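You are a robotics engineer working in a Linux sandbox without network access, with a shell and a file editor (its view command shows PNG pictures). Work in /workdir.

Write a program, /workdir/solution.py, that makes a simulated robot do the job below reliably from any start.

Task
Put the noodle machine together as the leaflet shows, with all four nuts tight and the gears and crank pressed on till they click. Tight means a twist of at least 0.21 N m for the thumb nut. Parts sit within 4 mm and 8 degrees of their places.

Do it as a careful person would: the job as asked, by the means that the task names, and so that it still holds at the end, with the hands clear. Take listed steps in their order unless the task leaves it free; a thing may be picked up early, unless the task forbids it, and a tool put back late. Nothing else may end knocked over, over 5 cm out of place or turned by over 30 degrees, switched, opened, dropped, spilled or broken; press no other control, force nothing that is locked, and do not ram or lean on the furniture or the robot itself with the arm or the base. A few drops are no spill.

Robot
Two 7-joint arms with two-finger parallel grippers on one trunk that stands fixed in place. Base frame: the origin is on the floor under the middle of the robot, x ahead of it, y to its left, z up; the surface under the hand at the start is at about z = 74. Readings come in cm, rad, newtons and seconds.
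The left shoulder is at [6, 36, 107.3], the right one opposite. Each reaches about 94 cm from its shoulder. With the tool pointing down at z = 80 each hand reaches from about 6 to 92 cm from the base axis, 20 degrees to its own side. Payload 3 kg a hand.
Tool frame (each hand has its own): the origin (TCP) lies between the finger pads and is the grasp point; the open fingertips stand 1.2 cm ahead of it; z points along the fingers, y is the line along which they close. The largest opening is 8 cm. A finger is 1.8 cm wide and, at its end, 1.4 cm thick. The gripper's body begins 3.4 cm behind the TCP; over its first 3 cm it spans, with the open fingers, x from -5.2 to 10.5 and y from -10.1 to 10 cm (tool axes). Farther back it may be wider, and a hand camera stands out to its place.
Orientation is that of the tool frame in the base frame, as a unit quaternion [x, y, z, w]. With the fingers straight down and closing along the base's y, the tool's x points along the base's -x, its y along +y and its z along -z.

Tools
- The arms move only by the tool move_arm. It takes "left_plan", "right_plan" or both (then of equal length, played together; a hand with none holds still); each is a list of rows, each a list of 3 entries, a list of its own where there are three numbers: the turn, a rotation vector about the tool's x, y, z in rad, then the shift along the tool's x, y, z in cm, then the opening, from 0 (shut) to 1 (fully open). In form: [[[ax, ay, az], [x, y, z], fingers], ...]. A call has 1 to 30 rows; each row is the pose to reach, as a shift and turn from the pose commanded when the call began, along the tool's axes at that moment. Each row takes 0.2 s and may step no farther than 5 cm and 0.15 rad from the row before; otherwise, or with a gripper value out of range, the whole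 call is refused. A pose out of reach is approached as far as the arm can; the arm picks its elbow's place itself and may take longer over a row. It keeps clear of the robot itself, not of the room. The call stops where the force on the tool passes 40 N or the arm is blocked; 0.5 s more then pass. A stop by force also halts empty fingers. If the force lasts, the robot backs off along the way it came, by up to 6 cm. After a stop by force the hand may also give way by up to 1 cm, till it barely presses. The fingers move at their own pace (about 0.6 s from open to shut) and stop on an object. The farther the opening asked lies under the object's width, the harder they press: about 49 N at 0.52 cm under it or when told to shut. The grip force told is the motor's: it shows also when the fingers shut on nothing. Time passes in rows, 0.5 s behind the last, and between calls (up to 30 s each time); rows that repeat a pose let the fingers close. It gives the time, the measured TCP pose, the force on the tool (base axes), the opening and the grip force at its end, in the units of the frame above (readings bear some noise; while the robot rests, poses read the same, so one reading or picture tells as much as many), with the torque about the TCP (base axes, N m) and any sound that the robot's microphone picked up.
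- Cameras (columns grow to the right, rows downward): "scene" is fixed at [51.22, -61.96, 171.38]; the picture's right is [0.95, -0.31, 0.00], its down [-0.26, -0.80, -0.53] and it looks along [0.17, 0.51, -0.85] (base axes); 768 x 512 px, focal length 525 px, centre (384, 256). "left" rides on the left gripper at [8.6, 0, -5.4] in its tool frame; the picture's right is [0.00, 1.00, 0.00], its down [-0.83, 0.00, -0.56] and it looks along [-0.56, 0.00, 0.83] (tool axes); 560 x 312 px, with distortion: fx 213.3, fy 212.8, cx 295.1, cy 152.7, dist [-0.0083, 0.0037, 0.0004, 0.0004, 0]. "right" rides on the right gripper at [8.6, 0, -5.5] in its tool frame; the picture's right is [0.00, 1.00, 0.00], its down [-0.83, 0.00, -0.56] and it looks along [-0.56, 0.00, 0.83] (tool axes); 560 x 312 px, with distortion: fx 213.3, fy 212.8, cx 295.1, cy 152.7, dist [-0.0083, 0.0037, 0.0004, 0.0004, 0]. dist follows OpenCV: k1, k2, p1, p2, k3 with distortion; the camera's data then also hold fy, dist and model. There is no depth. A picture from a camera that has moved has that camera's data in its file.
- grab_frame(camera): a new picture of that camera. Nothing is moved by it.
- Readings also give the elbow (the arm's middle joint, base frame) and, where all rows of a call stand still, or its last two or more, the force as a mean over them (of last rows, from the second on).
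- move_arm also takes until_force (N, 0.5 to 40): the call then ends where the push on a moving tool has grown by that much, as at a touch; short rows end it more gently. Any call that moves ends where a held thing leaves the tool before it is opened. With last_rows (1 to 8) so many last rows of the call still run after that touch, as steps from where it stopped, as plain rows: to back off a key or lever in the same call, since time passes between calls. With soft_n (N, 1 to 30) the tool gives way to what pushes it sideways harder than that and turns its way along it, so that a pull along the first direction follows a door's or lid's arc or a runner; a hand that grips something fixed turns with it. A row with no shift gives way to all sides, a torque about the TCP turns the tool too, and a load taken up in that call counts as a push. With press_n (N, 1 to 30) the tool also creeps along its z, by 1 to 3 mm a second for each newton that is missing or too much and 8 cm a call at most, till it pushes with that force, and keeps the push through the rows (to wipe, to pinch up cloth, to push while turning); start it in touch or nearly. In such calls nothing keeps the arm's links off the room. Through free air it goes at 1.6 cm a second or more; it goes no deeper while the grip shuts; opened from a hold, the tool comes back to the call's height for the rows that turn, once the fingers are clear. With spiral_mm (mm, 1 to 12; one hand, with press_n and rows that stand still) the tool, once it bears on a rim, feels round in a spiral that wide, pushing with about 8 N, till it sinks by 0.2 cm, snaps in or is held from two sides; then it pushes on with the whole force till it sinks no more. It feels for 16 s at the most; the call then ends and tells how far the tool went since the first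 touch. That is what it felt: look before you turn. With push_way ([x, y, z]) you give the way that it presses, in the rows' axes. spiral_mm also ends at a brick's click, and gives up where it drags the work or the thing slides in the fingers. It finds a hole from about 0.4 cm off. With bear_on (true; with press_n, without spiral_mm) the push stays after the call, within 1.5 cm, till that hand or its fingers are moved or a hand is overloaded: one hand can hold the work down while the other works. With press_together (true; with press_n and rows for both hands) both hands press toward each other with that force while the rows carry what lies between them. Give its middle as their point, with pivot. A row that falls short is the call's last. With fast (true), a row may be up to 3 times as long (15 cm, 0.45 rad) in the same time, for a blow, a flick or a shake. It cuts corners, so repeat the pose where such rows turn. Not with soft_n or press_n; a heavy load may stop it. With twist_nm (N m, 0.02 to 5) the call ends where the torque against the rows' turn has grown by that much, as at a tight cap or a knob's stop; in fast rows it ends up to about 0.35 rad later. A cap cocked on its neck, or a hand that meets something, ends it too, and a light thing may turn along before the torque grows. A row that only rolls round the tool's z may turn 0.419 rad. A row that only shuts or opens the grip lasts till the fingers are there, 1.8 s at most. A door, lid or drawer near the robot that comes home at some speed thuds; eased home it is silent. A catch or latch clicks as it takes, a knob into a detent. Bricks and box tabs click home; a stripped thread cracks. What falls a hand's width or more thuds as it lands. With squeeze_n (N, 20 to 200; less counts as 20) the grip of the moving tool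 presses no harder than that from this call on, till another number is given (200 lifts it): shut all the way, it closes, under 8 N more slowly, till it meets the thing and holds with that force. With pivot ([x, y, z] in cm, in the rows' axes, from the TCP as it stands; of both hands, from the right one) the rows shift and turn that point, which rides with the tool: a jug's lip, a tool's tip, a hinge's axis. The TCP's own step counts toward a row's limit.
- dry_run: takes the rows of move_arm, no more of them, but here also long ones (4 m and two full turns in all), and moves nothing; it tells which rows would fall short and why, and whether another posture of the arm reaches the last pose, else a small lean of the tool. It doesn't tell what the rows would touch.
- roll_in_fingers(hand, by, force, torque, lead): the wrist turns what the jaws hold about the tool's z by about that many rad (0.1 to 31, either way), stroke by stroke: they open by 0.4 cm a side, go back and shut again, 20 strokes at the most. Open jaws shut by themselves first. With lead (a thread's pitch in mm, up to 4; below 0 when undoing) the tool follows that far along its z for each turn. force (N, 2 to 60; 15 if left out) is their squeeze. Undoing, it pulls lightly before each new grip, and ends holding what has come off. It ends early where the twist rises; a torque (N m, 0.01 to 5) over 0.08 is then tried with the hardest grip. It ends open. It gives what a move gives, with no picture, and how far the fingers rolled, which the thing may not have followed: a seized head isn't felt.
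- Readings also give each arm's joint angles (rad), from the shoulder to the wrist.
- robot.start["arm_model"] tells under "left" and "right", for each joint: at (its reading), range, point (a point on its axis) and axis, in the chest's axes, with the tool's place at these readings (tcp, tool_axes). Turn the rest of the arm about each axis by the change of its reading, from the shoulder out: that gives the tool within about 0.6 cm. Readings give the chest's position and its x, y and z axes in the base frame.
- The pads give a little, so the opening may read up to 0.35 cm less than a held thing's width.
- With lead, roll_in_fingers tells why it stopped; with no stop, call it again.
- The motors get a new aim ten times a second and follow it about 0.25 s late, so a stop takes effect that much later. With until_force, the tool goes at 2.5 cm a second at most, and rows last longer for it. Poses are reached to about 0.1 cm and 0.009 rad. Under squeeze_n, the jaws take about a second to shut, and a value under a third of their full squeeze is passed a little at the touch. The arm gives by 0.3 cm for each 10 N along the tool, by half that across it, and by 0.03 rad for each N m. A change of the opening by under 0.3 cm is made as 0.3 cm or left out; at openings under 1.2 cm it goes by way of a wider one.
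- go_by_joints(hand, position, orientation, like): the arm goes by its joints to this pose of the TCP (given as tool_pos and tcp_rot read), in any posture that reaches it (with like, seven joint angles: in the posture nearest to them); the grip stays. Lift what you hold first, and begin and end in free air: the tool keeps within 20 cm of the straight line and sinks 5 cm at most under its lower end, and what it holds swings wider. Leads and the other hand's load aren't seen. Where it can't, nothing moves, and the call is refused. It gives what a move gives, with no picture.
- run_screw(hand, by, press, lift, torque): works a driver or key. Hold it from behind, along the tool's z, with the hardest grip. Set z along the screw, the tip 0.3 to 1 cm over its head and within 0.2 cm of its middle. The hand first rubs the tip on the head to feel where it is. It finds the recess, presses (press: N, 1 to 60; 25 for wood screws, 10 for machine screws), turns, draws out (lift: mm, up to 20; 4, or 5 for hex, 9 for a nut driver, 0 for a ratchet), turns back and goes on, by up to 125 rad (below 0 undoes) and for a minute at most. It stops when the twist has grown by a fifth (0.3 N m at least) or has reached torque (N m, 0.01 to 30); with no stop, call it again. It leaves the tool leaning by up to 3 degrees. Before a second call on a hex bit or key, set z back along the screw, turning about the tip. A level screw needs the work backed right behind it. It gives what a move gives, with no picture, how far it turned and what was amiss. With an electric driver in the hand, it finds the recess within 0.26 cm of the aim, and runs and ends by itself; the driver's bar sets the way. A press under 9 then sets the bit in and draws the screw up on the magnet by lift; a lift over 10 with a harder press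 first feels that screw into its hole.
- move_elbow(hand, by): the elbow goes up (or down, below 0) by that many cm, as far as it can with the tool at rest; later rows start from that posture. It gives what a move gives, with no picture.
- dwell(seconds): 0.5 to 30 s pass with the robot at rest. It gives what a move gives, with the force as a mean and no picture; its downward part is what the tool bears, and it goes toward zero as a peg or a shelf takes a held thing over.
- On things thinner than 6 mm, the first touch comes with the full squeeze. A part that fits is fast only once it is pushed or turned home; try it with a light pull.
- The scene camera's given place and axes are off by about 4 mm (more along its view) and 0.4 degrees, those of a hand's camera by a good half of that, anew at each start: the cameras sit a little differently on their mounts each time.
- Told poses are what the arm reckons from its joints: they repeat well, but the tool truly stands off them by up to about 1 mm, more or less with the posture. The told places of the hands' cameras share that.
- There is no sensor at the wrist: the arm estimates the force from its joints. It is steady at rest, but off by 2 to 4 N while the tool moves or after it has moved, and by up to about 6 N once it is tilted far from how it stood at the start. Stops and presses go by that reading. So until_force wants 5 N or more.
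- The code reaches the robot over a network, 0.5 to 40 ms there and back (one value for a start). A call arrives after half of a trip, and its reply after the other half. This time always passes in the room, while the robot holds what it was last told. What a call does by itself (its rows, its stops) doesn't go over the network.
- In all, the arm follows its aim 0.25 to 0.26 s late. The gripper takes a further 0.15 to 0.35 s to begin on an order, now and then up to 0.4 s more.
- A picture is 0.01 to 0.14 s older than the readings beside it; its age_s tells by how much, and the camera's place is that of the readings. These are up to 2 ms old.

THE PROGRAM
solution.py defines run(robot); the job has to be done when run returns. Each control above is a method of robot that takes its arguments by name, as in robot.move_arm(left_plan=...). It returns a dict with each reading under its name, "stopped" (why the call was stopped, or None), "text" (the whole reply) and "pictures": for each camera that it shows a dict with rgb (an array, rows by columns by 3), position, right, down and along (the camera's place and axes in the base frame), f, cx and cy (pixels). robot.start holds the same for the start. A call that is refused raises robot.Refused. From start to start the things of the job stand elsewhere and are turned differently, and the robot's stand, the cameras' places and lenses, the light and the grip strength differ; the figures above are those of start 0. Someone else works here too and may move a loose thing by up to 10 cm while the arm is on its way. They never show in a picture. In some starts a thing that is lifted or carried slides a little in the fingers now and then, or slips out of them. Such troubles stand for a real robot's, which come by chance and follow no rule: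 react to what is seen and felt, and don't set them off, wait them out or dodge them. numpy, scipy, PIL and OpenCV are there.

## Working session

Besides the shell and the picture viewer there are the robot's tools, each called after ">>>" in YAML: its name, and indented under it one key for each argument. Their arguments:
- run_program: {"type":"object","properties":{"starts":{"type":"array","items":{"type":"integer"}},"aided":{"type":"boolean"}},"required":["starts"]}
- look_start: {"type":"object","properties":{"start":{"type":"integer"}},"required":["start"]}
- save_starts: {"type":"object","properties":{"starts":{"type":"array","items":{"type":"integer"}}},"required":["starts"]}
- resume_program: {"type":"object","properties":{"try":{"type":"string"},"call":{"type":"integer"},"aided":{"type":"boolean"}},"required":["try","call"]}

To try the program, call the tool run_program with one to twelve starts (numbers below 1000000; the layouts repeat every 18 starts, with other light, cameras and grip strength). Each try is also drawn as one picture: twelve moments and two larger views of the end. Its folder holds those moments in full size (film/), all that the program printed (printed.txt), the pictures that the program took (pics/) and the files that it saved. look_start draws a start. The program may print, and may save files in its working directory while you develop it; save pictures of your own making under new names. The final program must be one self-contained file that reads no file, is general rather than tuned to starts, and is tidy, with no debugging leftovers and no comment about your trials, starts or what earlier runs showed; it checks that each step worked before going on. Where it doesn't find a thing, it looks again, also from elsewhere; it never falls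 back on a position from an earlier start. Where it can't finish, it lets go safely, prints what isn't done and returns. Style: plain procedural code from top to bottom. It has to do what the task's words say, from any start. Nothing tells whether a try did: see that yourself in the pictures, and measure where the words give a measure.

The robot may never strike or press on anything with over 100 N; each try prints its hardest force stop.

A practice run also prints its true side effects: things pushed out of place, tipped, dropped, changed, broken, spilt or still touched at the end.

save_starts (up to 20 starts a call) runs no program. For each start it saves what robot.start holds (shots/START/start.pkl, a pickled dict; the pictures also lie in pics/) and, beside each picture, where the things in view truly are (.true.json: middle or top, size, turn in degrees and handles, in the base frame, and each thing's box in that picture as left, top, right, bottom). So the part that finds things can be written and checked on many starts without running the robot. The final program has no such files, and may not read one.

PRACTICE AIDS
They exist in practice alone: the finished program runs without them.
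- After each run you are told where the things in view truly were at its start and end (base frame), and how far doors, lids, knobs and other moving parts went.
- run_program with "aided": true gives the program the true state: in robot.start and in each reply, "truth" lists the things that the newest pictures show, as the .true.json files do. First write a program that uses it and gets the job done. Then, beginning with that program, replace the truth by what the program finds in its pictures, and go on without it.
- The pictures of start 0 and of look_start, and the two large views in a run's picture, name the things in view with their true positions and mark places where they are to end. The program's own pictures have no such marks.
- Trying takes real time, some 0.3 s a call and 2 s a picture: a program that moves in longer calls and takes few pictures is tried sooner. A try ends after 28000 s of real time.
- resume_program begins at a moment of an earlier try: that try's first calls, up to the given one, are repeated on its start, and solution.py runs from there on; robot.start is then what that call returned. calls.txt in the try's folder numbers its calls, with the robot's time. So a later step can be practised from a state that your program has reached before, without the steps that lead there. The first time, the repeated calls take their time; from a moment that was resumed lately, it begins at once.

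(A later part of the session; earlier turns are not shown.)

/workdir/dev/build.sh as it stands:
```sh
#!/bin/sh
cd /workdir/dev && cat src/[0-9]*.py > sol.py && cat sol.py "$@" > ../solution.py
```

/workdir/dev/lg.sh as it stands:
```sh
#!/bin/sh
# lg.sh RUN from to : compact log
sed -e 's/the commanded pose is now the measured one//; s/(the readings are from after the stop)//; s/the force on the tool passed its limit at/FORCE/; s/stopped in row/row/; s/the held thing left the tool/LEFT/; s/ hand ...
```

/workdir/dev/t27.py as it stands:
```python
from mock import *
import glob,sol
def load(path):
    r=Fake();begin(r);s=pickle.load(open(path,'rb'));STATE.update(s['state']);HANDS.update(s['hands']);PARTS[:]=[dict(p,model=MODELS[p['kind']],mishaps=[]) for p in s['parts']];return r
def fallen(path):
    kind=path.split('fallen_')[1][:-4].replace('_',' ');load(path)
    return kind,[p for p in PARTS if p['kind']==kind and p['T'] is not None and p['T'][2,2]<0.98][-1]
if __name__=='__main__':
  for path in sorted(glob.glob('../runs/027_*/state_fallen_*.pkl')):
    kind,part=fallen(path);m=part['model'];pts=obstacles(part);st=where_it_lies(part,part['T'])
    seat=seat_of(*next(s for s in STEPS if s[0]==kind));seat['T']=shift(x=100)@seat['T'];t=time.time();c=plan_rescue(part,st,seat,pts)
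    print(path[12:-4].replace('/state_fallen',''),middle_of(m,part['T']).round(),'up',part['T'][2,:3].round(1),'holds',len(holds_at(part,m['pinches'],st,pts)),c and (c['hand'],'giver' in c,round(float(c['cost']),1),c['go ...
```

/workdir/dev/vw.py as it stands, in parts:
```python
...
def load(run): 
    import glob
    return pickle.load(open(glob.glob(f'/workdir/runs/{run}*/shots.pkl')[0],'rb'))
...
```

```bash
cd /workdir/dev; for s in 115 116 107; do echo "=== $s"; sh lg.sh 037_start$s DROPPED zzzz 140 | grep -v -e '\] frame ' -e '\] search ' -e '\] inspect ' -e '\] held' -e '\] close' -e gripped -e '== state' -e UNWOUND -e '\] short' | head -70; done
```

```text
=== 115
== DROPPED drive roller at [75.72 -3.1 90.97]
PRINT drive roller: dev drop
[69 144s] spotted drive roller 0.69 [75.72 -3.04 81.48 90.23 0.27 0.27] w 8.0 
[69 144s] fell into its seat drive roller [-0.05 -0. 0.01 0.31 0.35 0.] w 8.0 
[69 144s] plan smooth roller left 1.9 False True [70.94 -3.03 82.56 107.25 107.28 33.74] w 8.0 
== DROPPED smooth roller at [71.59 8.44 91.5]
PRINT smooth roller: dev drop
[114 254s] spotted smooth roller 0.68 [68.5 10.78 76.15 75.7 -58.34 -58.26] w 8.0 
[114 254s] plan grooved roller right 6.9 False False [82. -29.62 76.15 -119.27 119.27 15.7] w 8.0 
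[194 450s] spotted grooved roller 0.36 [82.16 -29.59 75.81 90.06 -0.18 -0.15] w 8.0 
[194 450s] plan drag smooth roller left [3.18 3.18 0.] False [67.99 10.57 79.8 69.18 -119.82 28.65] w 8.0 
[213 492s] spotted smooth roller 0.71 [70.61 13.04 76.15 75.77 -57.84 -57.93] w 8.0 
[213 492s] plan drag smooth roller left [1.16 4.35 0.] False [70.22 12.61 79.81 88.27 -115.03 32.13] w 8.0 
[240 556s] spotted smooth roller 0.49 [71.1 13.88 76.16 74.51 -60.24 -60.33] w 7.94 
[240 556s] plan drag smooth roller left [1.16 4.35 0.] False [70.7 13.46 79.82 88.27 -115.03 32.13] w 7.94 
[260 615s] spotted smooth roller 0.62 [71.62 14.72 76.19 -100.14 -48.71 105.47] w 7.97 
[260 615s] plan drag smooth roller left [1.16 4.35 0.] False [71.16 14.33 79.85 88.27 -115.03 32.13] w 7.97 
[280 664s] spotted smooth roller 0.62 [72.03 14.84 76.16 72.48 -63.8 -63.89] w 7.97 
[280 664s] plan smooth roller left 2.7 False True [70.94 -3.03 82.56 107.25 107.28 33.74] w 7.97 
PRINT smooth roller: the fingers met something on their way in
[300 706s] spotted smooth roller 0.71 [72.02 14.86 76.15 72.58 -63.85 -63.86] w 7.97 
[300 706s] plan smooth roller left 3.6 False True [70.94 -3.03 82.56 107.25 107.28 33.74] w 7.97 
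PRINT smooth roller: the fingers met something on their way in
[320 748s] spotted smooth roller 0.70 [72.02 14.86 76.16 72.54 -63.83 -63.89] w 7.97 
[320 748s] plan smooth roller left 4.5 False True [70.94 -3.03 82.56 107.25 107.28 33.74] w 7.97 
PRINT smooth roller: the fingers met something on their way in
[340 790s] spotted smooth roller 0.67 [72.03 14.86 76.18 72.52 -63.78 -63.89] w 7.97 
[340 790s] plan smooth roller left 5.4 False True [70.94 -3.03 82.56 107.25 107.28 33.74] w 7.97 
PRINT smooth roller: the fingers met something on their way in
[360 832s] spotted smooth roller 0.68 [72.03 14.86 76.16 72.56 -63.83 -63.88] w 7.97 
[360 832s] plan smooth roller left 6.3 False True [70.94 -3.03 82.56 107.25 107.28 33.74] w 7.97 
PRINT smooth roller: the fingers met something on their way in
[380 892s] spotted smooth roller 0.70 [72.01 14.84 76.17 72.56 -63.86 -63.89] w 7.97 
[380 892s] plan smooth roller left 7.2 False True [70.94 -3.03 82.56 107.25 107.28 33.74] w 7.97 
PRINT smooth roller: the fingers met something on their way in
[400 949s] spotted smooth roller 0.65 [72.02 14.86 76.17 72.55 -63.82 -63.88] w 7.97 
[400 949s] plan smooth roller left 8.1 False True [70.94 -3.03 82.56 107.25 107.28 33.74] w 7.97 
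PRINT smooth roller: the fingers met something on their way in
[420 1006s] spotted smooth roller 0.70 [72.03 14.86 76.16 72.55 -63.81 -63.87] w 7.97 
[420 1006s] plan smooth roller left 9.0 False True [70.94 -3.03 82.56 107.25 107.28 33.74] w 7.97 
PRINT smooth roller: the fingers met something on their way in
[440 1067s] spotted smooth roller 0.62 [72.02 14.84 76.19 -81.14 -64.92 88.95] w 7.97 
[440 1067s] plan drag smooth roller left [0. 4.5 0.] False [71.72 14.38 79.85 104.09 -104.09 37.89] w 7.97 
[460 1116s] spotted smooth roller 0.59 [72.2 14.96 76.17 -117.75 -28.69 120.71] w 8.0 
[460 1116s] plan drag smooth roller left [0. 4.5 0.] False [71.89 14.6 79.84 104.09 -104.09 37.89] w 8.0 
[480 1166s] spotted smooth roller 0.67 [72.26 14.75 76.16 72.63 -63.66 -63.74] w 8.0 
[480 1166s] plan smooth roller left 10.1 False True [70.94 -3.03 82.56 107.25 107.28 33.74] w 8.0 
PRINT smooth roller: the fingers met something on their way in
[500 1226s] spotted smooth roller 0.58 [72.27 14.75 76.16 72.55 -63.63 -63.81] w 8.0 
[500 1226s] plan smooth roller left 11.1 False True [70.94 -3.03 82.56 107.25 107.28 33.74] w 8.0 
PRINT smooth roller: the fingers met something on their way in
[520 1287s] spotted smooth roller 0.63 [72.25 14.75 76.16 101.01 -34.36 -95.87] w 8.0 
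[520 1287s] plan drag smooth roller left [0. 4.5 0.] False [71.89 14.33 79.82 104.09 -104.09 37.89] w 8.0 
[540 1336s] spotted smooth roller 0.58 [72.22 15.01 76.16 101.12 -34.19 -95.82] w 7.97 
[540 1336s] plan drag smooth roller left [0. 4.5 0.] False [71.86 14.6 79.82 104.09 -104.09 37.89] w 7.97 
== GAVE UP smooth roller [('grooved roller', [58.9, 21.6, 76.6], 90), ('grooved roller', [82.2, -30.5, 75.8], 90), ('smooth roller', [71.5, 
PRINT not done: fit a grooved roller, fit a grooved roller, fit a short keeper, fit a long keeper, fit a short keeper, fit a long keeper, fi
=== 116
== DROPPED grooved roller at [67.99 10.68 90.07]
PRINT grooved roller: dev drop
[111 226s] spotted grooved roller 0.57 [68.75 14.71 76.47 90.47 -29.1 -27.24] w 7.98 
[111 226s] plan grooved roller left 2.1 False True [66.46 -3.04 83.14 110.46 110.35 29.59] w 7.98 
 [117] move_arm [58.89 26.33 80.06] [0. 0.3 -0.4] 0.0 row 6 (left: LEFT; 
PRINT grooved roller: row 6 (left: LEFT; 
[131 268s] spotted grooved roller 0.65 [58.89 26.31 76.6 89.47 -10.95 -10.96] w 7.98 
[131 268s] plan grooved roller left 2.2 False True [66.46 -3.04 83.14 110.46 110.35 29.59] w 7.98 
[145 297s] seat grooved roller 0.49 [-0.04 0.05 0.03 1.36 -0.04 0.] w 4.03 p31
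[145 297s] plan grooved roller left 3.2 False True [62.72 -2.04 82.62 107.34 107.23 33.83] w 4.03 
PRINT grooved roller: the fingers met something on their way in
[163 333s] spotted grooved roller 0.58 [58.92 26.36 76.58 89.23 -10.97 -11.02] w 8.01 
[163 333s] plan grooved roller left 3.3 False True [62.72 -2.04 82.62 107.34 107.23 33.83] w 8.01 
PRINT grooved roller: the fingers met something on their way in
[182 372s] spotted grooved roller 0.65 [58.9 26.32 76.61 89.47 -10.92 -10.93] w 8.01 
[182 372s] plan grooved roller left 4.1 False True [62.72 -2.04 82.62 107.34 107.23 33.83] w 8.01 
 [191] move_arm [64.28 4.55 91.53] [1.4 -1.8 -0.6] 7.98 heard: thud
== DROPPED grooved roller at [64.28 4.55 91.53]
PRINT grooved roller: dev drop
PRINT a grooved roller is not to be found
PRINT a grooved roller is not to be found
PRINT a grooved roller is not to be found
== GAVE UP grooved roller [('grooved roller', [63.1, 50.9, 1.8], 90), ('grooved roller', [66.7, -4.1, 81.5], 90), ('smooth roller', [71.2, -
PRINT not done: fit a short keeper, fit a long keeper, fit a short keeper, fit a long keeper, fit a strap, fit a strap, fit a nut, fit a nut
=== 107
== DROPPED short keeper at [66.18 -10.53 89.93]
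PRINT short keeper: dev drop
[202 413s] spotted short keeper 0.70 [64.73 -11.28 84.32 -90.4 2.43 -3.09] w 8.01 
[202 413s] plan short keeper right 2.4 False False [62.05 -25.1 75.82 115.25 -122.67 16.07] w 8.01 
[219 460s] plan short keeper left 7.6 True True [64.79 -10.54 85.45 0.06 169.96 -0.02] w 6.68 
 [226] dry_run [64.25 -26.51 78.72] [1.8 1.7 -1.8] 3.72 every row is in reach
[247 525s] seat short keeper 0.80 [-0.04 -0.04 0.12 -0.16 0.27 0.11] w 2.57 p41
[247 525s] plan long keeper right 0.5 False True [73.5 -10.55 85.38 0.06 179.96 -0.02] w 2.57 
== DROPPED long keeper at [73.6 -10.51 89.94]
PRINT long keeper: dev drop
[272 583s] spotted long keeper 0.79 [73.49 -10.6 82.18 -0.99 -0.48 -0.22] w 7.98 
[272 583s] fell into its seat long keeper [-0.01 -0.05 0.05 -0.98 -0.44 -0.18] w 7.98 
[272 583s] plan strap left 0.3 False True [68.94 -10.54 86.8 0.06 179.96 -0.02] w 7.98 
== DROPPED strap at [75. 2.46 91.49]
PRINT strap: dev drop
[293 632s] spotted strap 0.69 [74.45 -0.54 83.76 -3.24 -0.4 171.45] w 8.01 
[293 632s] plan strap left 0.9 False True [68.94 -10.54 87.1 0.06 179.96 -0.02] w 8.01 
[307 668s] seat strap 0.84 [0.04 0. -0.1 0.04 -0.21 -0.12] w 2.26 p62
[307 668s] plan drag strap left [-4.5 -0.16 0.] False [91.88 28.83 77.45 -168.46 -3.02 -61.32] w 2.26 
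[314 686s] plan strap left 0.3 False True [68.95 4.44 86.8 0.06 179.96 -0.02] w 0.0 
== DROPPED strap at [69.05 4.49 91.52]
PRINT strap: dev drop
[335 729s] spotted strap 0.56 [69.59 4.43 85.85 -2.26 0. 0.44] w 8.01 
[335 729s] fell into its seat strap [-0.03 -0.01 0.05 -2.24 0.04 0.48] w 8.01 
[335 729s] plan nut right 0.3 False False [58. -20. 75.65 -90. 155.88 0.] w 8.01 
[351 778s] plan nut left 0.3 False True [78.93 4.43 88.31 109.6 142.73 0.02] w 3.77 
== DROPPED nut at [74.86 -0.17 91.43]
PRINT nut: dev drop
[372 826s] spotted nut 0.68 [68.48 -0.15 84.19 -100.57 108.28 -35.56] w 8.01 
[372 826s] plan nut right 0.3 False False [58. -20. 75.65 -90. 155.88 0.] w 8.01 
[389 872s] plan nut left 0.3 False True [78.93 4.43 88.31 109.6 142.73 0.02] w 3.82 
== DROPPED nut at [67.25 -9.17 89.94]
PRINT nut: dev drop
[456 1018s] spotted nut 0.48 [95.52 -11.57 74.42 30.49 34.8 92.91] w 8.01 
[456 1018s] plan nut right 0.3 False False [58. -20. 75.65 -90. 155.88 0.] w 8.01 
[470 1053s] plan nut left 0.3 False True [78.93 4.43 88.31 109.6 142.73 0.02] w 3.74 
[489 1093s] seat nut 0.76 [0.12 0.01 0.43 0.21 -0.93 -0.] w 4.03 p117
[489 1093s] plan nut right 0.3 False True [60.31 4.44 88.29 -109.51 142.82 -0.06] w 4.03 
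== DROPPED nut at [63.98 -9.19 91.55]
PRINT nut: dev drop
[514 1147s] spotted nut 0.64 [64.67 -6.34 84.46 -138.16 -86.07 39.75] w 8.01 
[523 1182s] spotted nut 0.65 [64.78 -6.33 84.37 66.66 -126.51 -19.89] w 8.01 
[532 1204s] spotted nut 0.47 [79.56 4.33 89.42 45.03 -141.36 -19.89] w 8.01 
[566 1282s] spotted nut 0.49 [99.97 -2.08 75.78 26.35 36.92 101.78] w 8.01 
[577 1316s] spotted nut 0.67 [64.74 -6.36 84.4 -110.47 -104.37 37.43] w 8.01 
[633 1435s] spotted nut 0.51 [95.47 -10.89 74.42 30.81 34.24 91.46] w 8.01 
[681 1537s] spotted nut 0.42 [94.77 -4.35 74.42 30.56 34.63 92.51] w 8.01 
== GAVE UP nut [('thumb nut', [69.0, -0.1, 83.6], 136), ('thumb nut', [78.9, 4.5, 88.1], 0), ('thumb nut', [64.3, -6.4, 83.7], 146), ('thumb
[690 1560s] spotted nut 0.66 [64.74 -6.37 84.43 168.59 0.45 -56.23] w 8.01 
[714 1617s] spotted nut 0.57 [102.95 -4.1 74.41 -23.06 18.09 -85.72] w 8.01 
[729 1648s] spotted nut 0.46 [96.45 -7.56 75.1 121.92 -80.52 -44.33] w 8.01 
[748 1689s] spotted nut 0.52 [114.19 -3.08 74.42 33.19 30.06 80.41] w 8.01 
[769 1734s] spotted nut 0.71 [102.79 -3.82 74.8 25.06 49.48 114.63] w 8.01 
[791 1783s] spotted nut 0.53 [114.25 -3.21 74.29 20.69 29.04 93.36] w 8.01 
[820 1848s] spotted nut 0.70 [103.09 -3.71 74.45 24.95 49.81 114.6] w 8.01 
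== GAVE UP nut [('thumb nut', [69.0, -0.1, 83.6], 136), ('thumb nut', [78.9, 4.5, 88.1], 0), ('thumb nut', [64.3, -6.4, 83.7], 146), ('thumb
[843 1900s] spotted nut 0.49 [114.22 -3.09 74.27 22.15 28.29 82.5] w 8.01 
[855 1922s] spotted nut 0.52 [95.26 -9.42 74.42 30.67 34.5 92.13] w 8.01 
[876 1968s] spotted nut 0.69 [103.11 -3.77 74.49 25.04 48.99 114.44] w 8.01 
[920 2062s] spotted nut 0.42 [94.89 -5.89 74.42 30.7 34.42 91.96] w 8.01 
== GAVE UP nut [('thumb nut', [69.0, -0.1, 83.6], 136), ('thumb nut', [78.9, 4.5, 88.1], 0), ('thumb nut', [64.3, -6.4, 83.7], 146), ('thumb
PRINT not done: fit a red gear, fit a black gear, fit a small gear, fit a small gear, fit a crank, fit a chute, tighten a nut, tighten a nut
```

View /workdir/runs/037_start106/film.png

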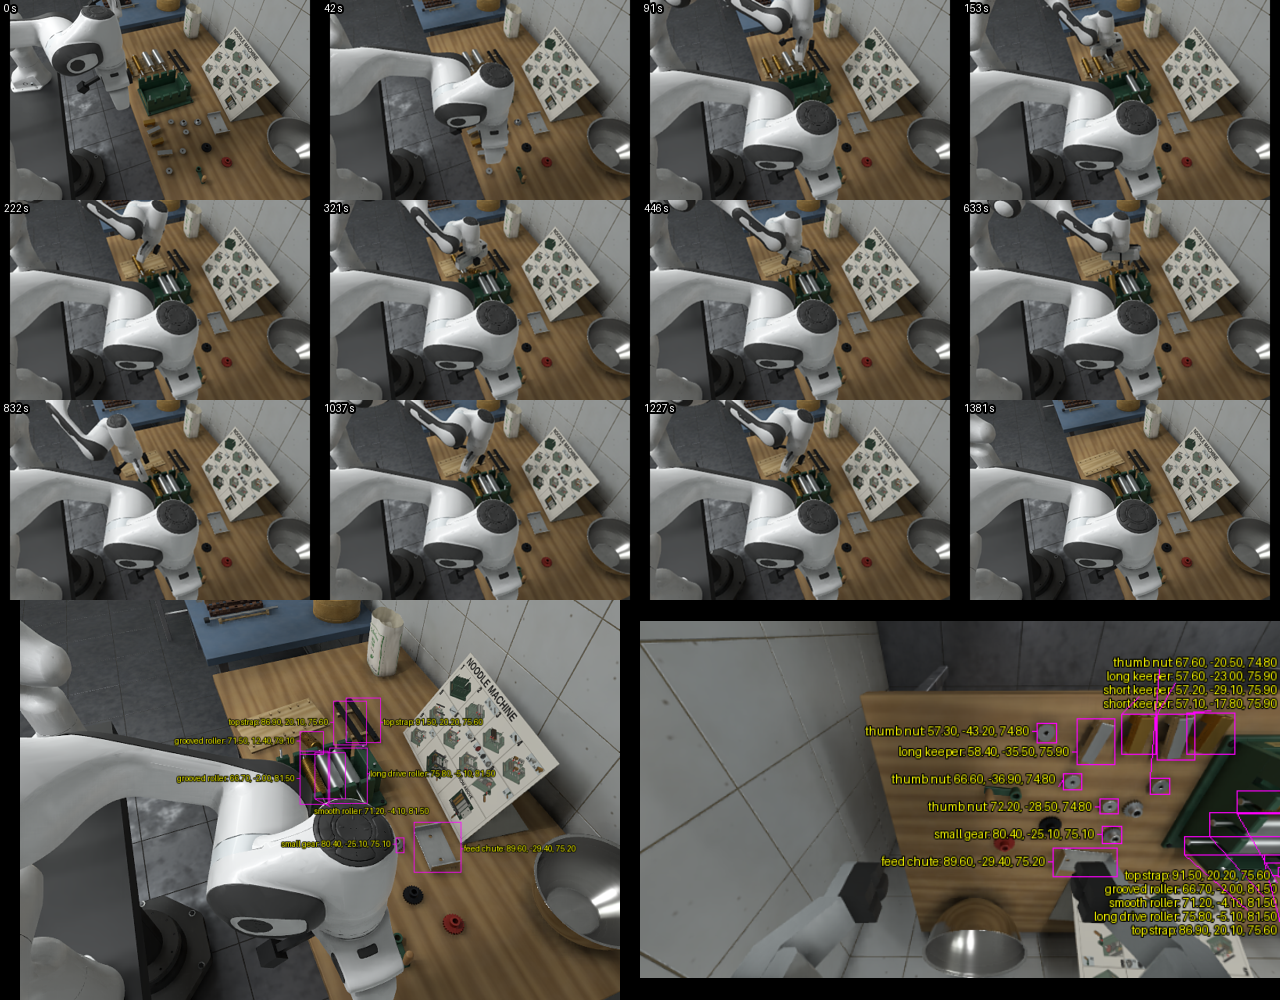

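```bash
cd /workdir/dev; cat slips.py; python3 slips.py | tail -70
```

```text
import glob,re,sys
for f in sorted(glob.glob('/workdir/runs/0*/log.txt')):
    if f.split('/')[3][:3]<sys.argv[1]: continue
    L=open(f).read().split('\n');plan=None;t0=None
    for i,l in enumerate(L):
        m=re.match(r'\[(\d+) (\d+)s\] plan (.*?) (left|right) ',l)
        if m: plan=m
        m=re.match(r'\[(\d+) (\d+)s\] close .*',l)
        if 'held thing left' in l and l.startswith('   [') and plan:
            pos=re.search(r'\[\d+\] \w+ (\[.*?\])',l)[1];row=re.search(r'row (\d+)',l)
            g=[x for x in L[:i] if 'gripped' in x][-1:]; n0=int(re.match(r'\[(\d+)',g[0])[1]) if g else 0
            n=int(re.match(r'\s*\[(\d+)',l)[1])
            nxt=[x for x in L[i:] if ('spotted '+plan[3]) in x or 'not to be found' in x][:1]
            s=re.search(r'spotted \D+[\d.]+ (\[.*?\])',nxt[0]) if nxt else None
            print(f.split('/')[3],plan[3].ljust(14),plan[4][0],'call+',n-n0,'row',row and row[1],re.sub(r'\s+',' ',pos),'->',re.sub(r'\s+',' ',s[1]) if s else nxt and nxt[0][:50])Traceback (most recent call last):
  File "/workdir/dev/slips.py", line 3, in <module>
    if f.split('/')[3][:3]<sys.argv[1]: continue
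                           ~~~~~~~~^^^
IndexError: list index out of range
```

```bash
cd /workdir/dev; python3 slips.py 026 | cut -c1-150; grep -h "slip\|left the tool" ../runs/035_*/printed.txt | cut -c1-100
```

```text
026_start19 smooth roller  l call+ 1 row 5 [72.77 21.92 80.47] -> [72.97 22. 76.89 90.03 2.19 2.17]
026_start19 red gear       r call+ 1 row 6 [ 75.81 -13.6 84.51] -> PRINT a red gear is not to be found
026_start19 small gear     r call+ 1 row 6 [ 66.58 -13.52 84.55] -> PRINT a small gear is not to be found
026_start22 red gear       r call+ 1 row 6 [ 75.72 -13.59 84.54] -> PRINT a red gear is not to be found
026_start22 small gear     r call+ 1 row 6 [ 66.53 -13.56 84.47] -> PRINT a small gear is not to be found
026_start23 smooth roller  l call+ 2 row 4 [72.38 28.45 86.27] -> [72.48 28.49 76.97 90.09 6.12 6.09]
026_start23 nut            r call+ 2 row 7 [ 68.12 -24.01 90.82] -> [ 61.53 -22.65 73.96 0. -0. -0.06]
026_start23 crank          r call+ 1 row 6 [ 75.88 -15.79 84.7 ] -> PRINT a crank is not to be found
026_start24 drive roller   l call+ 1 row 6 [77.58 30.77 80.47] -> [77.62 30.94 76.95 90.45 -0.34 -0.34]
026_start24 long keeper    r call+ 1 row 5 [ 57.31 -34.04 80.3 ] -> [ 57.26 -34.04 74.07 0. -0.01 -0.41]
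026_start24 long keeper    r call+ 2 row 3 [ 57.22 -34.09 85.8 ] -> PRINT a long keeper is not to be found
026_start24 small gear     r call+ 3 row 3 [ 66.24 -13.73 88.75] -> PRINT a small gear is not to be found
026_start24 crank          r call+ 2 row 3 [ 75.97 -16.01 88.69] -> PRINT a crank is not to be found
026_start25 drive roller   l call+ 2 row 6 [78.97 24.67 90.44] -> [79.05 24.96 76.99 90.29 5. 4.97]
026_start25 nut            r call+ 2 row 4 [ 65.08 -45.69 84.76] -> [ 65.02 -45.67 74. -0. -0. 0.02]
026_start25 nut            r call+ 1 row 6 [ 64.98 -45.7 78.68] -> [ 64.68 -45.39 74. -0. -0. -0. ]
026_start25 red gear       r call+ 1 row 6 [ 75.78 -13.61 84.59] -> PRINT a red gear is not to be found
026_start25 small gear     r call+ 1 row 6 [ 66.69 -13.65 84.6 ] -> PRINT a small gear is not to be found
026_start25 crank          r call+ 1 row 5 [ 75.86 -15.91 84.62] -> PRINT a crank is not to be found
027_start12 small gear     r call+ 2 row 9 [ 63.96 -15.93 79.7 ] -> [ 71.99 -23.99 74.02 0.01 0.02 -0.01]
027_start9 crank          r call+ 2 row 10 [ 60.64 -31.34 82.71] -> []
029_start10 short keeper   r call+ 2 row 11 [58.7 -8.5 80.93] -> [ 58.55 -7.42 74.96 85.16 -34.1 -34.14]
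029_start32 nut            r call+ 1 row 5 [ 74.02 -17.1 78.57] -> [ 74.12 -16.3 73.95 0.02 -0. -0.02]
029_start33 small gear     r call+ 2 row 13 [ 70.84 -19.98 80.98] -> [ 70.22 -19.92 74.01 0.02 0. -0.06]
031_start30 long keeper    l call+ 5 row 1 [ 61.79 -23.59 83.81] -> [ 59.81 -31.08 74.99 31.11 -109.27 -109.32]
031_start34 nut            l call+ 15 row 5 [ 67.5 -19.45 85.31] -> [ 67.2 -19.18 75.62 -179.99 0.04 -0. ]
031_start34 nut            l call+ 22 row 4 [ 68.77 -19.1 81.04] -> [ 69.01 -19.03 75.62 -179.98 0.05 0.01]
031_start35 short keeper   r call+ 2 row 11 [ 57.48 -15.41 91.26] -> [ 55.44 -13.81 74.01 -0.03 -0.12 144.7 ]
031_start35 nut            r call+ 2 row 7 [ 64.71 -20.05 80.98] -> [ 64.69 -20.1 74. 0.02 -0.02 -0.05]
031_start35 long keeper    r call+ 2 row 7 [ 59.5 -20.83 87.17] -> PRINT a long keeper is not to be found
033_start52 small gear     r call+ 3 row 6 [ 66.6 -17.24 81.28] -> [ 100.44 -2.38 74.84 97.5 -111.19 -41. ]
034_start59 short keeper   r call+ 2 row 20 [ 56.98 -19. 81.58] -> [ 55.54 -18.02 75.03 45.26 -97.9 -97.68]
034_start59 nut            r call+ 3 row 5 [ 64.16 -26.25 80.99] -> [ 72.36 -23.95 75.62 -179.98 0.03 -0.01]
034_start59 black gear     r call+ 2 row 18 [ 68.3 -18.73 84.04] -> [ 68.52 -16.17 74.03 0.01 0.02 -0.01]
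034_start66 short keeper   r call+ 2 row 12 [ 68.97 -26.63 80.94] -> [ 69.03 -24.86 73.93 -0.06 -0.04 89.27]
034_start66 nut            r call+ 1 row 5 [ 73.73 -19.34 78.78] -> [ 73.73 -19.08 74.53 15.22 59.1 146.04]
036_start111 long keeper    r call+ 1 row 5 [ 60.22 -36.64 80.16] -> [ 60.3 -36.55 73.89 -0.05 0.04 162.25]
036_start111 long keeper    r call+ 1 row 6 [ 72.2 -10.45 88.25] -> [ 73.5 -10.69 87.95 -0.43 -179.83 -5.37]
036_start111 nut            r call+ 2 row 13 [ 59.93 -23.09 80.9 ] -> [ 61.7 -25.68 73.87 0.02 -0.02 -0.03]
036_start118 grooved roller l call+ 3 row 10 [68.74 31.34 89.06] -> [ 72.27 35.8 76.51 87.87 29.19 -41.56]
036_start118 grooved roller l call+ 1 row 3 [73.18 35.61 78.92] -> [73.3 35.61 76.53 90.25 -6.03 -6.05]
037_start116 grooved roller l call+ 1 row 6 [58.89 26.33 80.06] -> [ 58.89 26.31 76.6 89.47 -10.95 -10.96]
long keeper: stopped in row 6 (left hand): the held thing left the tool; the commanded pose is now t
long keeper: stopped in row 6 (left hand): the held thing left the tool; the commanded pose is now t
long keeper: stopped in row 9 (right hand): the held thing left the tool; the commanded pose is now 
drive roller: stopped in row 16 (left hand): the held thing left the tool; the commanded pose is now
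smooth roller: stopped in row 9 (left hand): the held thing left the tool; the commanded pose is now
red gear: stopped in row 4 (right hand): the held thing left the tool; the commanded pose is now the
long keeper: stopped in row 6 (right hand): the held thing left the tool; the commanded pose is now 
nut: stopped in row 5 (right hand): the held thing left the tool; the commanded pose is now the meas
nut: stopped in row 6 (right hand): the held thing left the tool; the commanded pose is now the meas
red gear: stopped in row 4 (right hand): the held thing left the tool; the commanded pose is now the
```

```bash
cd /workdir/dev; sh build.sh; cat t37.py | head -20; grep -n "spotted nut\|close nut" ../runs/037_start107/log.txt | cut -c1-140 | sed -n 1,24p; ls ../runs/037_start107/
```

```text
from t27 import *
def at(run,pic,state=8):
    r=load(f'../runs/{run}/state_{state}.pkl');d=pickle.load(open(f'../runs/{run}/dev/{pic:03d}.pkl','rb'))
    PARTS[:]=[dict(p,model=MODELS[p['kind']],mishaps=[]) for p in d['parts']];return r,d
if __name__=='__main__':
    r,d=at('031_start34',int(sys.argv[1]));print(d['text'])
    T=d['picture']['tool']@shift(z=7);print(T.round(2));pts=obstacles([p for p in PARTS if p['kind']=='nut' and not p['fitted']][0])
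    for h in range(0,14): print(h,[round(gap(HAND[k:k+1],shift(z=h)@T,pts),1) for k in range(len(HAND))],round(gap(fingers(2.8),shift(z=h)@T,pts),1))
14:[41 74s] spotted nut 0.77 [ 71.41 -35.94  73.95  -0.01  -0.01  -0.05] w 8.01 
18:[41 74s] spotted nut 0.76 [ 64.42 -20.52  73.95   0.    -0.    -0.02] w 8.01 
20:[41 74s] spotted nut 0.76 [ 69.44 -27.14  73.95   0.    -0.01  -0.01] w 8.01 
21:[41 74s] spotted nut 0.75 [ 67.36 -42.65  73.95  -0.02  -0.    -0.06] w 8.01 
165:[340 758s] close nut 0.77 [-0.02  0.02  0.    0.01 -0.01  0.01] w 3.77 p73
169:[356 793s] close nut 0.66 [ 0.07  0.08 -0.   -0.01 -0.01 -0.01] w 3.77 p75
181:[372 826s] spotted nut 0.68 [  68.48   -0.15   84.19 -100.57  108.28  -35.56] w 8.01 
184:[378 850s] close nut 0.81 [ 0.03  0.06 -0.    0.01 -0.01 -0.  ] w 3.77 p84
188:[394 887s] close nut 0.69 [ 0.   -0.1  -0.   -0.01 -0.01 -0.01] w 3.77 p86
218:[456 1018s] spotted nut 0.48 [ 95.52 -11.57  74.42  30.49  34.8   92.91] w 8.01 
220:[459 1032s] close nut 0.79 [-0.    0.03 -0.    0.01 -0.01  0.01] w 3.8 p113
224:[475 1068s] close nut 0.69 [ 0.11  0.03 -0.   -0.01 -0.01 -0.02] w 3.82 p115
231:[494 1105s] close nut 0.79 [-0.01  0.02 -0.    0.01 -0.01  0.  ] w 3.74 p118
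243:[514 1147s] spotted nut 0.64 [  64.67   -6.34   84.46 -138.16  -86.07   39.75] w 8.01 
252:[523 1182s] spotted nut 0.65 [  64.78   -6.33   84.37   66.66 -126.51  -19.89] w 8.01 
261:[532 1204s] spotted nut 0.47 [  79.56    4.33   89.42   45.03 -141.36  -19.89] w 8.01 
274:[566 1282s] spotted nut 0.49 [ 99.97  -2.08  75.78  26.35  36.92 101.78] w 8.01 
283:[577 1316s] spotted nut 0.67 [  64.74   -6.36   84.4  -110.47 -104.37   37.43] w 8.01 
310:[633 1435s] spotted nut 0.51 [ 95.47 -10.89  74.42  30.81  34.24  91.46] w 8.01 
314:[645 1458s] close nut 0.42 [ 0.05  0.02 -0.01  0.06  0.37  0.42] w 8.01 p192
321:[659 1494s] close nut 0.48 [-0.4   0.27 -0.23 -0.02 -0.17 -0.19] w 8.01 p199
328:[672 1519s] close nut 0.41 [ 0.11 -0.27  0.24  0.03  0.1   0.12] w 8.01 p206
336:[681 1537s] spotted nut 0.42 [94.77 -4.35 74.42 30.56 34.63 92.51] w 8.01 
347:[690 1560s] spotted nut 0.66 [ 64.74  -6.37  84.43 168.59   0.45 -56.23] w 8.01 
calls.txt
dev
film
film.png
joints.txt
log.txt
pics
printed.txt
solution.py
state_0.pkl
state_1.pkl
state_10.pkl
state_11.pkl
state_12.pkl
state_13.pkl
state_2.pkl
state_3.pkl
state_4.pkl
state_5.pkl
state_6.pkl
state_7.pkl
state_8.pkl
state_9.pkl
```

View /workdir/runs/037_start115/film.png

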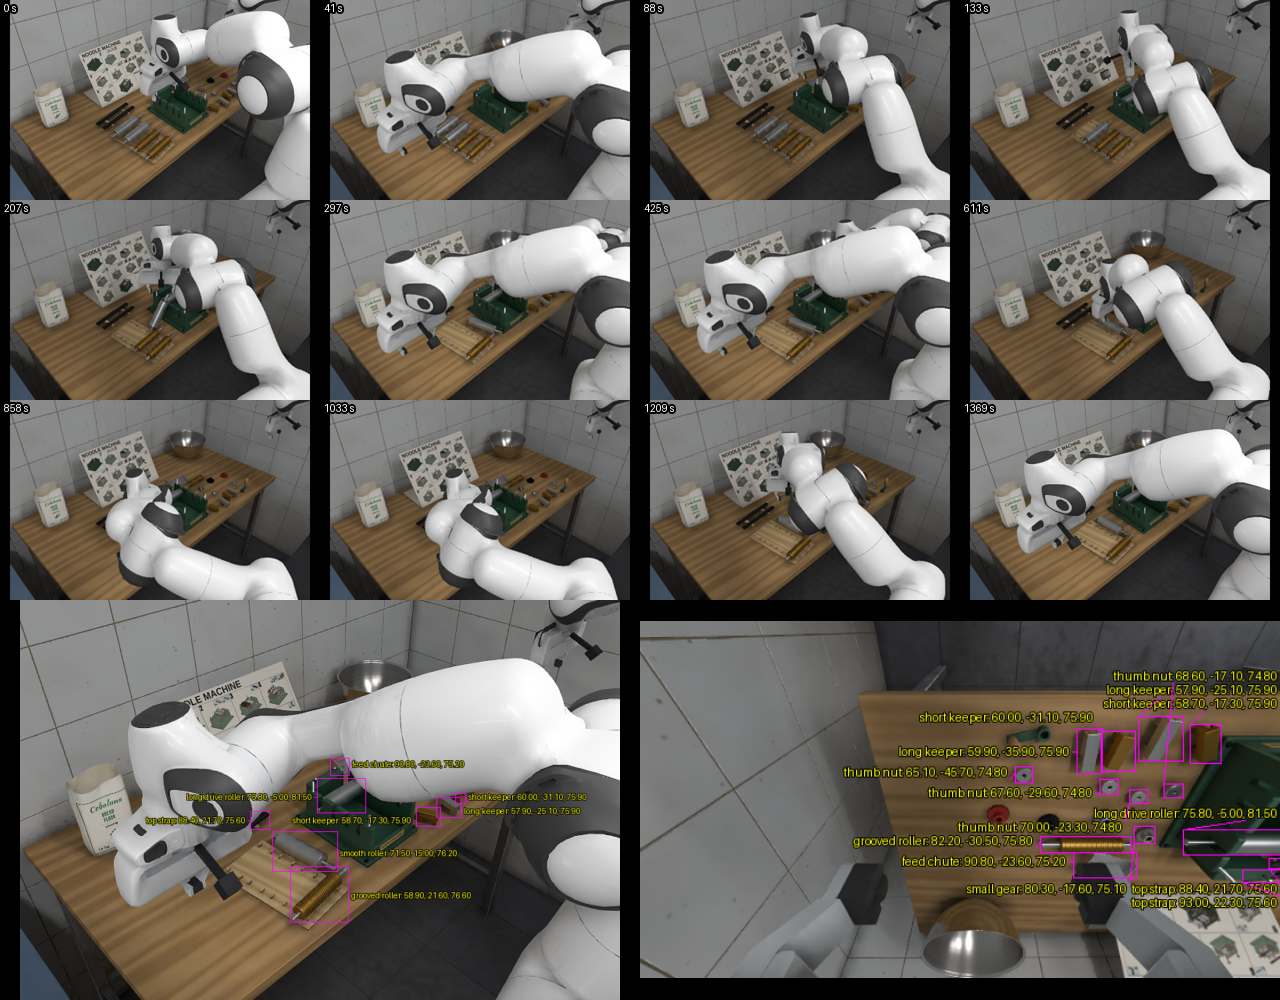

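```bash
cd /workdir/dev; grep -n "inspect smooth\|search smooth" ../runs/037_start115/log.txt | cut -c1-110 | sed -n 20,34p; cat t27.py | head -30
```

```text
117:[227 526s] search smooth roller  w 7.94 p75
118:[227 526s] search smooth roller  w 7.94 p76
119:[233 537s] inspect smooth roller [70.69 13.8  76.17  0.    0.    0.  ] w 7.94 p77
120:[233 537s] inspect smooth roller [70.69 13.8  76.17  0.    0.    0.  ] w 7.94 p78
121:[233 537s] inspect smooth roller [70.69 13.8  76.17  0.    0.    0.  ] w 7.94 p79
122:[240 556s] inspect smooth roller [73.09 14.6  76.17  0.    0.    0.  ] w 7.94 p80
123:[240 556s] inspect smooth roller [73.09 14.6  76.17  0.    0.    0.  ] w 7.94 p81
124:[240 556s] inspect smooth roller [73.09 14.6  76.17  0.    0.    0.  ] w 7.94 p82
128:[254 604s] search smooth roller  w 7.97 p84
129:[254 604s] search smooth roller  w 7.97 p85
130:[254 604s] search smooth roller  w 7.97 p86
131:[260 615s] inspect smooth roller [71.52 15.01 76.17  0.    0.    0.  ] w 7.97 p87
132:[260 615s] inspect smooth roller [71.52 15.01 76.17  0.    0.    0.  ] w 7.97 p88
133:[260 615s] inspect smooth roller [71.52 15.01 76.17  0.    0.    0.  ] w 7.97 p89
137:[274 652s] search smooth roller  w 7.97 p91
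from mock import *
import glob,sol
def load(path):
    r=Fake();begin(r);s=pickle.load(open(path,'rb'));STATE.update(s['state']);HANDS.update(s['hands']);PARTS[:]=[dict(p,model=MODELS[p['kind']],mishaps=[]) for p in s['parts']];return r
def fallen(path):
    kind=path.split('fallen_')[1][:-4].replace('_',' ');load(path)
    return kind,[p for p in PARTS if p['kind']==kind and p['T'] is not None and p['T'][2,2]<0.98][-1]
if __name__=='__main__':
  for path in sorted(glob.glob('../runs/027_*/state_fallen_*.pkl')):
    kind,part=fallen(path);m=part['model'];pts=obstacles(part);st=where_it_lies(part,part['T'])
    seat=seat_of(*next(s for s in STEPS if s[0]==kind));seat['T']=shift(x=100)@seat['T'];t=time.time();c=plan_rescue(part,st,seat,pts)
    print(path[12:-4].replace('/state_fallen',''),middle_of(m,part['T']).round(),'up',part['T'][2,:3].round(1),'holds',len(holds_at(part,m['pinches'],st,pts)),c and (c['hand'],'giver' in c,round(float(c['cost']),1),c['goal']['T'][:2,3].round(),c['goal']['T'][2,2].round(1)),round(time.time()-t),'s',flush=True)
```

```bash
cd /workdir/dev; cat > t45.py <<'E'
from t37 import *
run=sys.argv[1];ims=[]
for k in eval(sys.argv[2]):
    d=pickle.load(open(f'../runs/{run}/dev/{k:03d}.pkl','rb'));ims.append(cv2.resize(d['picture']['image'][...,::-1],None,fx=1.4,fy=1.4,interpolation=cv2.INTER_CUBIC))
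cv2.imwrite('/workdir/pics/a.png',np.vstack([np.hstack(ims[i:i+2]) for i in range(0,len(ims),2)]))
E
python3 t45.py 037_start115 "[84,86,87,89]"; grep -n "def canvas" -A16 *.py | head -50
```

```text
ot.py:18:def canvas(p,s=2): return cv2.resize((np.clip(p['image'][...,::-1]/255,0,1)**.8*255).astype(np.uint8),None,fx=s,fy=s,interpolation=cv2.INTER_CUBIC)
ot.py-19-def overlay(im,p,model,T,blockers=(),s=2,label=None):
ot.py-20-    m=match(p,model,T,2,blockers)
ot.py-21-    uv,_=project(p,apply(inverse(camera(p)),m[:,:3]))
ot.py-22-    for u,r in zip(uv,m): cv2.circle(im,tuple(((u+.5)*s-.5).round().astype(int)),1,(0,0,255) if r[7]<.3 else (0,255,0) if abs(r[6])<.8 else (255,0,255),-1)
ot.py-23-    if label and len(uv): cv2.putText(im,label,tuple((uv.min(0)*s).astype(int)),0,.4,(0,255,255),1)
ot.py-24-    return uv
```

View /workdir/pics/a.png

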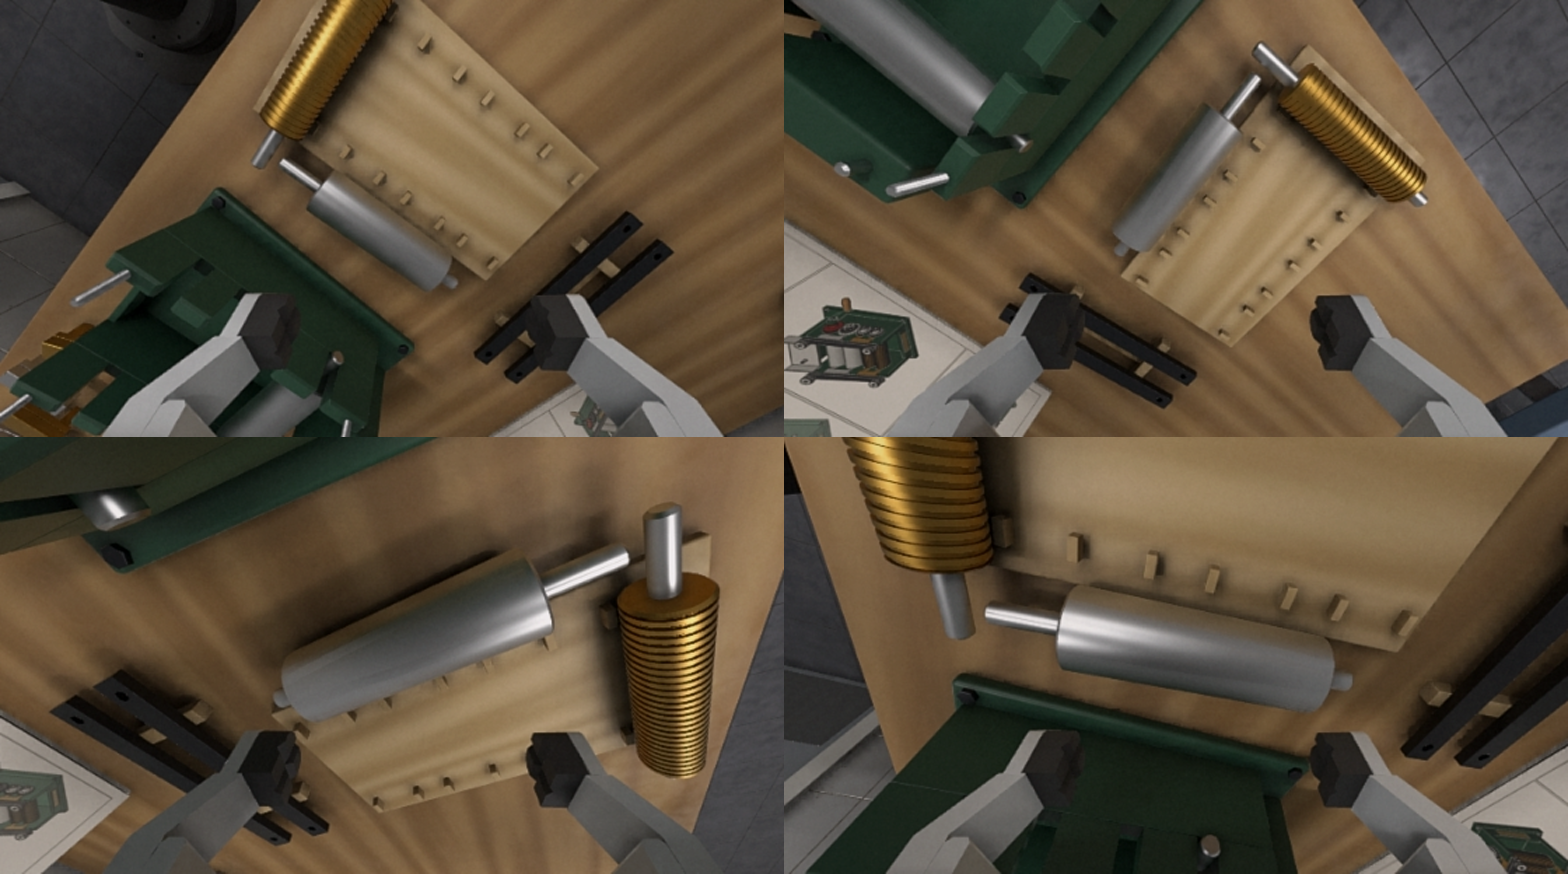

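```bash
cd /workdir/dev; grep -B3 "met something" ../runs/037_start115/log.txt | cut -c1-130 | head -24; grep -B2 "met something" ../runs/037_start116/log.txt | cut -c1-130;  grep -B2 "did not close" ../runs/037_start107/log.txt | cut -c1-130; grep -h -B2 "met something\|did not close" ../runs/03[346]*/log.txt | cut -c1-130 | head -60
```

```text
[280 664s] spotted smooth roller 0.62 [ 72.03  14.84  76.16  72.48 -63.8  -63.89] w 7.97 
[280 664s] plan smooth roller left 2.7 False True [ 70.94  -3.03  82.56 107.25 107.28  33.74] w 7.97 
[283 672s] close smooth roller 0.67 [-0.04  0.04 -0.1  -0.22 -0.12 -0.  ] w 5.36 p97
PRINT smooth roller: the fingers met something on their way in
--
[300 706s] spotted smooth roller 0.71 [ 72.02  14.86  76.15  72.58 -63.85 -63.86] w 7.97 
[300 706s] plan smooth roller left 3.6 False True [ 70.94  -3.03  82.56 107.25 107.28  33.74] w 7.97 
[303 714s] close smooth roller 0.66 [-0.03  0.03 -0.1  -0.24 -0.15  0.  ] w 5.36 p104
PRINT smooth roller: the fingers met something on their way in
--
[320 748s] spotted smooth roller 0.70 [ 72.02  14.86  76.16  72.54 -63.83 -63.89] w 7.97 
[320 748s] plan smooth roller left 4.5 False True [ 70.94  -3.03  82.56 107.25 107.28  33.74] w 7.97 
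[323 756s] close smooth roller 0.70 [-0.    0.03 -0.09 -0.23 -0.06  0.  ] w 5.36 p111
PRINT smooth roller: the fingers met something on their way in
--
[340 790s] spotted smooth roller 0.67 [ 72.03  14.86  76.18  72.52 -63.78 -63.89] w 7.97 
[340 790s] plan smooth roller left 5.4 False True [ 70.94  -3.03  82.56 107.25 107.28  33.74] w 7.97 
[343 799s] close smooth roller 0.67 [-0.04  0.02 -0.11 -0.21 -0.12 -0.  ] w 5.36 p118
PRINT smooth roller: the fingers met something on their way in
--
[360 832s] spotted smooth roller 0.68 [ 72.03  14.86  76.16  72.56 -63.83 -63.88] w 7.97 
[360 832s] plan smooth roller left 6.3 False True [ 70.94  -3.03  82.56 107.25 107.28  33.74] w 7.97 
[363 859s] close smooth roller 0.69 [-0.    0.03 -0.1  -0.23 -0.08  0.  ] w 5.36 p125
PRINT smooth roller: the fingers met something on their way in
[145 297s] plan grooved roller left 3.2 False True [ 62.72  -2.04  82.62 107.34 107.23  33.83] w 4.03 
[147 303s] close grooved roller 0.74 [ 0.03  0.04 -0.1   0.03  0.04  0.  ] w 4.55 p32
PRINT grooved roller: the fingers met something on their way in
--
[163 333s] plan grooved roller left 3.3 False True [ 62.72  -2.04  82.62 107.34 107.23  33.83] w 8.01 
[165 342s] close grooved roller 0.68 [-0.01  0.01  0.05  0.06  0.02  0.  ] w 4.5 p39
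PRINT grooved roller: the fingers met something on their way in
[129 260s] close short keeper 0.77 [ 0.08 -0.01 -0.   -0.    0.01 -0.05] w 3.07 p13
[132 267s] gripped 32.0 [-0.05 -0.    0.05  0.04  0.13  0.04] w 0.0 
PRINT short keeper: the fingers did not close on it as they should
[122 286s] close long keeper 0.74 [-0.   -0.04  0.02  0.01 -0.04  0.27] w 3.07 p16
[125 293s] gripped 36.4 [-0.01 -0.06 -0.04  0.12 -0.07 -0.18] w 0.0 
PRINT long keeper: the fingers did not close on it as they should
--
[550 2120s] plan small gear right 1.0 False True [ 66.59 -13.54  81.41 -61.75 -97.55 -88.13] w 7.99 
[553 2139s] close small gear 0.56 [ 0.05 -0.06 -0.    0.01  0.    0.02] w 3.15 p86
PRINT small gear: the fingers met something on their way in
--
[570 2172s] plan small gear right 1.2 False True [  66.59  -13.59   81.41  -66.48 -100.87  -86.58] w 7.99 
[573 2190s] close small gear 0.58 [-0.01 -0.02  0.    0.01  0.01  0.01] w 3.07 p93
PRINT small gear: the fingers met something on their way in
--
[590 2224s] plan small gear right 1.4 False True [  66.59  -13.64   81.41  -71.24 -104.12  -84.84] w 7.96 
[593 2242s] close small gear 0.57 [ 0.02  0.   -0.    0.02  0.02 -0.  ] w 3.11 p100
PRINT small gear: the fingers met something on their way in
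--
[610 2276s] plan small gear right 1.4 False True [ 66.59 -13.54  81.41 -61.75 -97.55 -88.13] w 7.96 
[613 2294s] close small gear 0.57 [-0.01  0.03  0.    0.02  0.01  0.03] w 3.11 p107
PRINT small gear: the fingers met something on their way in
--
[630 2328s] plan small gear right 1.6 False True [  66.59  -13.59   81.41  -66.48 -100.87  -86.58] w 7.99 
[633 2345s] close small gear 0.57 [0.01 0.01 0.   0.01 0.01 0.01] w 3.11 p114
PRINT small gear: the fingers met something on their way in
--
[239 562s] close nut 0.78 [ 0.05 -0.01 -0.    0.01 -0.01  0.  ] w 3.78 p41
[242 569s] gripped 39.3 [-0.03 -0.03  0.02 -0.04 -0.14  0.15] w 0.0 
PRINT nut: the fingers did not close on it as they should
--
   [693] move_arm [ 62.64 -22.02  92.99] [-3.1  3.8 -0.7] 3.5 left hand out of reach, approached as far as the arm can: row 9 (row
   [699] go_by_joints [ 62.63 -22.01  92.96] [-2.1  4.8  0. ] 3.5  UNWOUND
PRINT small gear: the fingers met something on their way in
--
   [292] dry_run [ 64.37 -21.84  78.71] [1.  0.4 0.5] 5.71 every row is in reach
[294 781s] held short keeper 0.46 [ -0.08   0.    -0.05   0.17 -14.71  -0.13] w 5.71 p53
PRINT short keeper: the fingers met something on their way in
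--
   [169] dry_run [67.21 -7.82 78.69] [-0.8 -0.8 -1. ] 5.7 every row is in reach
[171 433s] held short keeper 0.66 [-0.32  0.    0.02  0.19 -6.49 -0.21] w 5.7 p28
PRINT short keeper: the fingers met something on their way in
--
[137 322s] close short keeper 0.69 [ 0.01 -0.06 -0.    0.   -0.01 -0.27] w 3.09 p19
[140 330s] gripped 32.6 [-0.01  0.03 -0.04 -0.21  0.21 -0.06] w 0.0 
PRINT short keeper: the fingers did not close on it as they should
--
   [691] dry_run [ 65.89 -42.71  78.83] [ 1.3 -0.6 -2.8] 0.65 every row is in reach
[694 1819s] held crank 0.49 [-0.07 -0.   -0.05 -0.01 15.07  0.01] w 0.65 p146
PRINT crank: the fingers met something on their way in
--
[637 1226s] plan grooved roller left 9.2 False True [ 66.56   6.97  83.87 119.3  119.21  15.76] w 4.52 
[639 1246s] close grooved roller 0.72 [ 0.21  0.22 -0.09  0.35 -0.28  0.  ] w 4.52 p140
PRINT grooved roller: the fingers met something on their way in
--
[701 1386s] plan grooved roller left 9.2 False True [ 66.43   7.47  82.56 107.3  107.21  33.87] w 4.56 
[703 1407s] close grooved roller 0.69 [ 0.04  0.01 -0.07 -0.04 -0.22  0.  ] w 4.56 p158
PRINT grooved roller: the fingers met something on their way in
```

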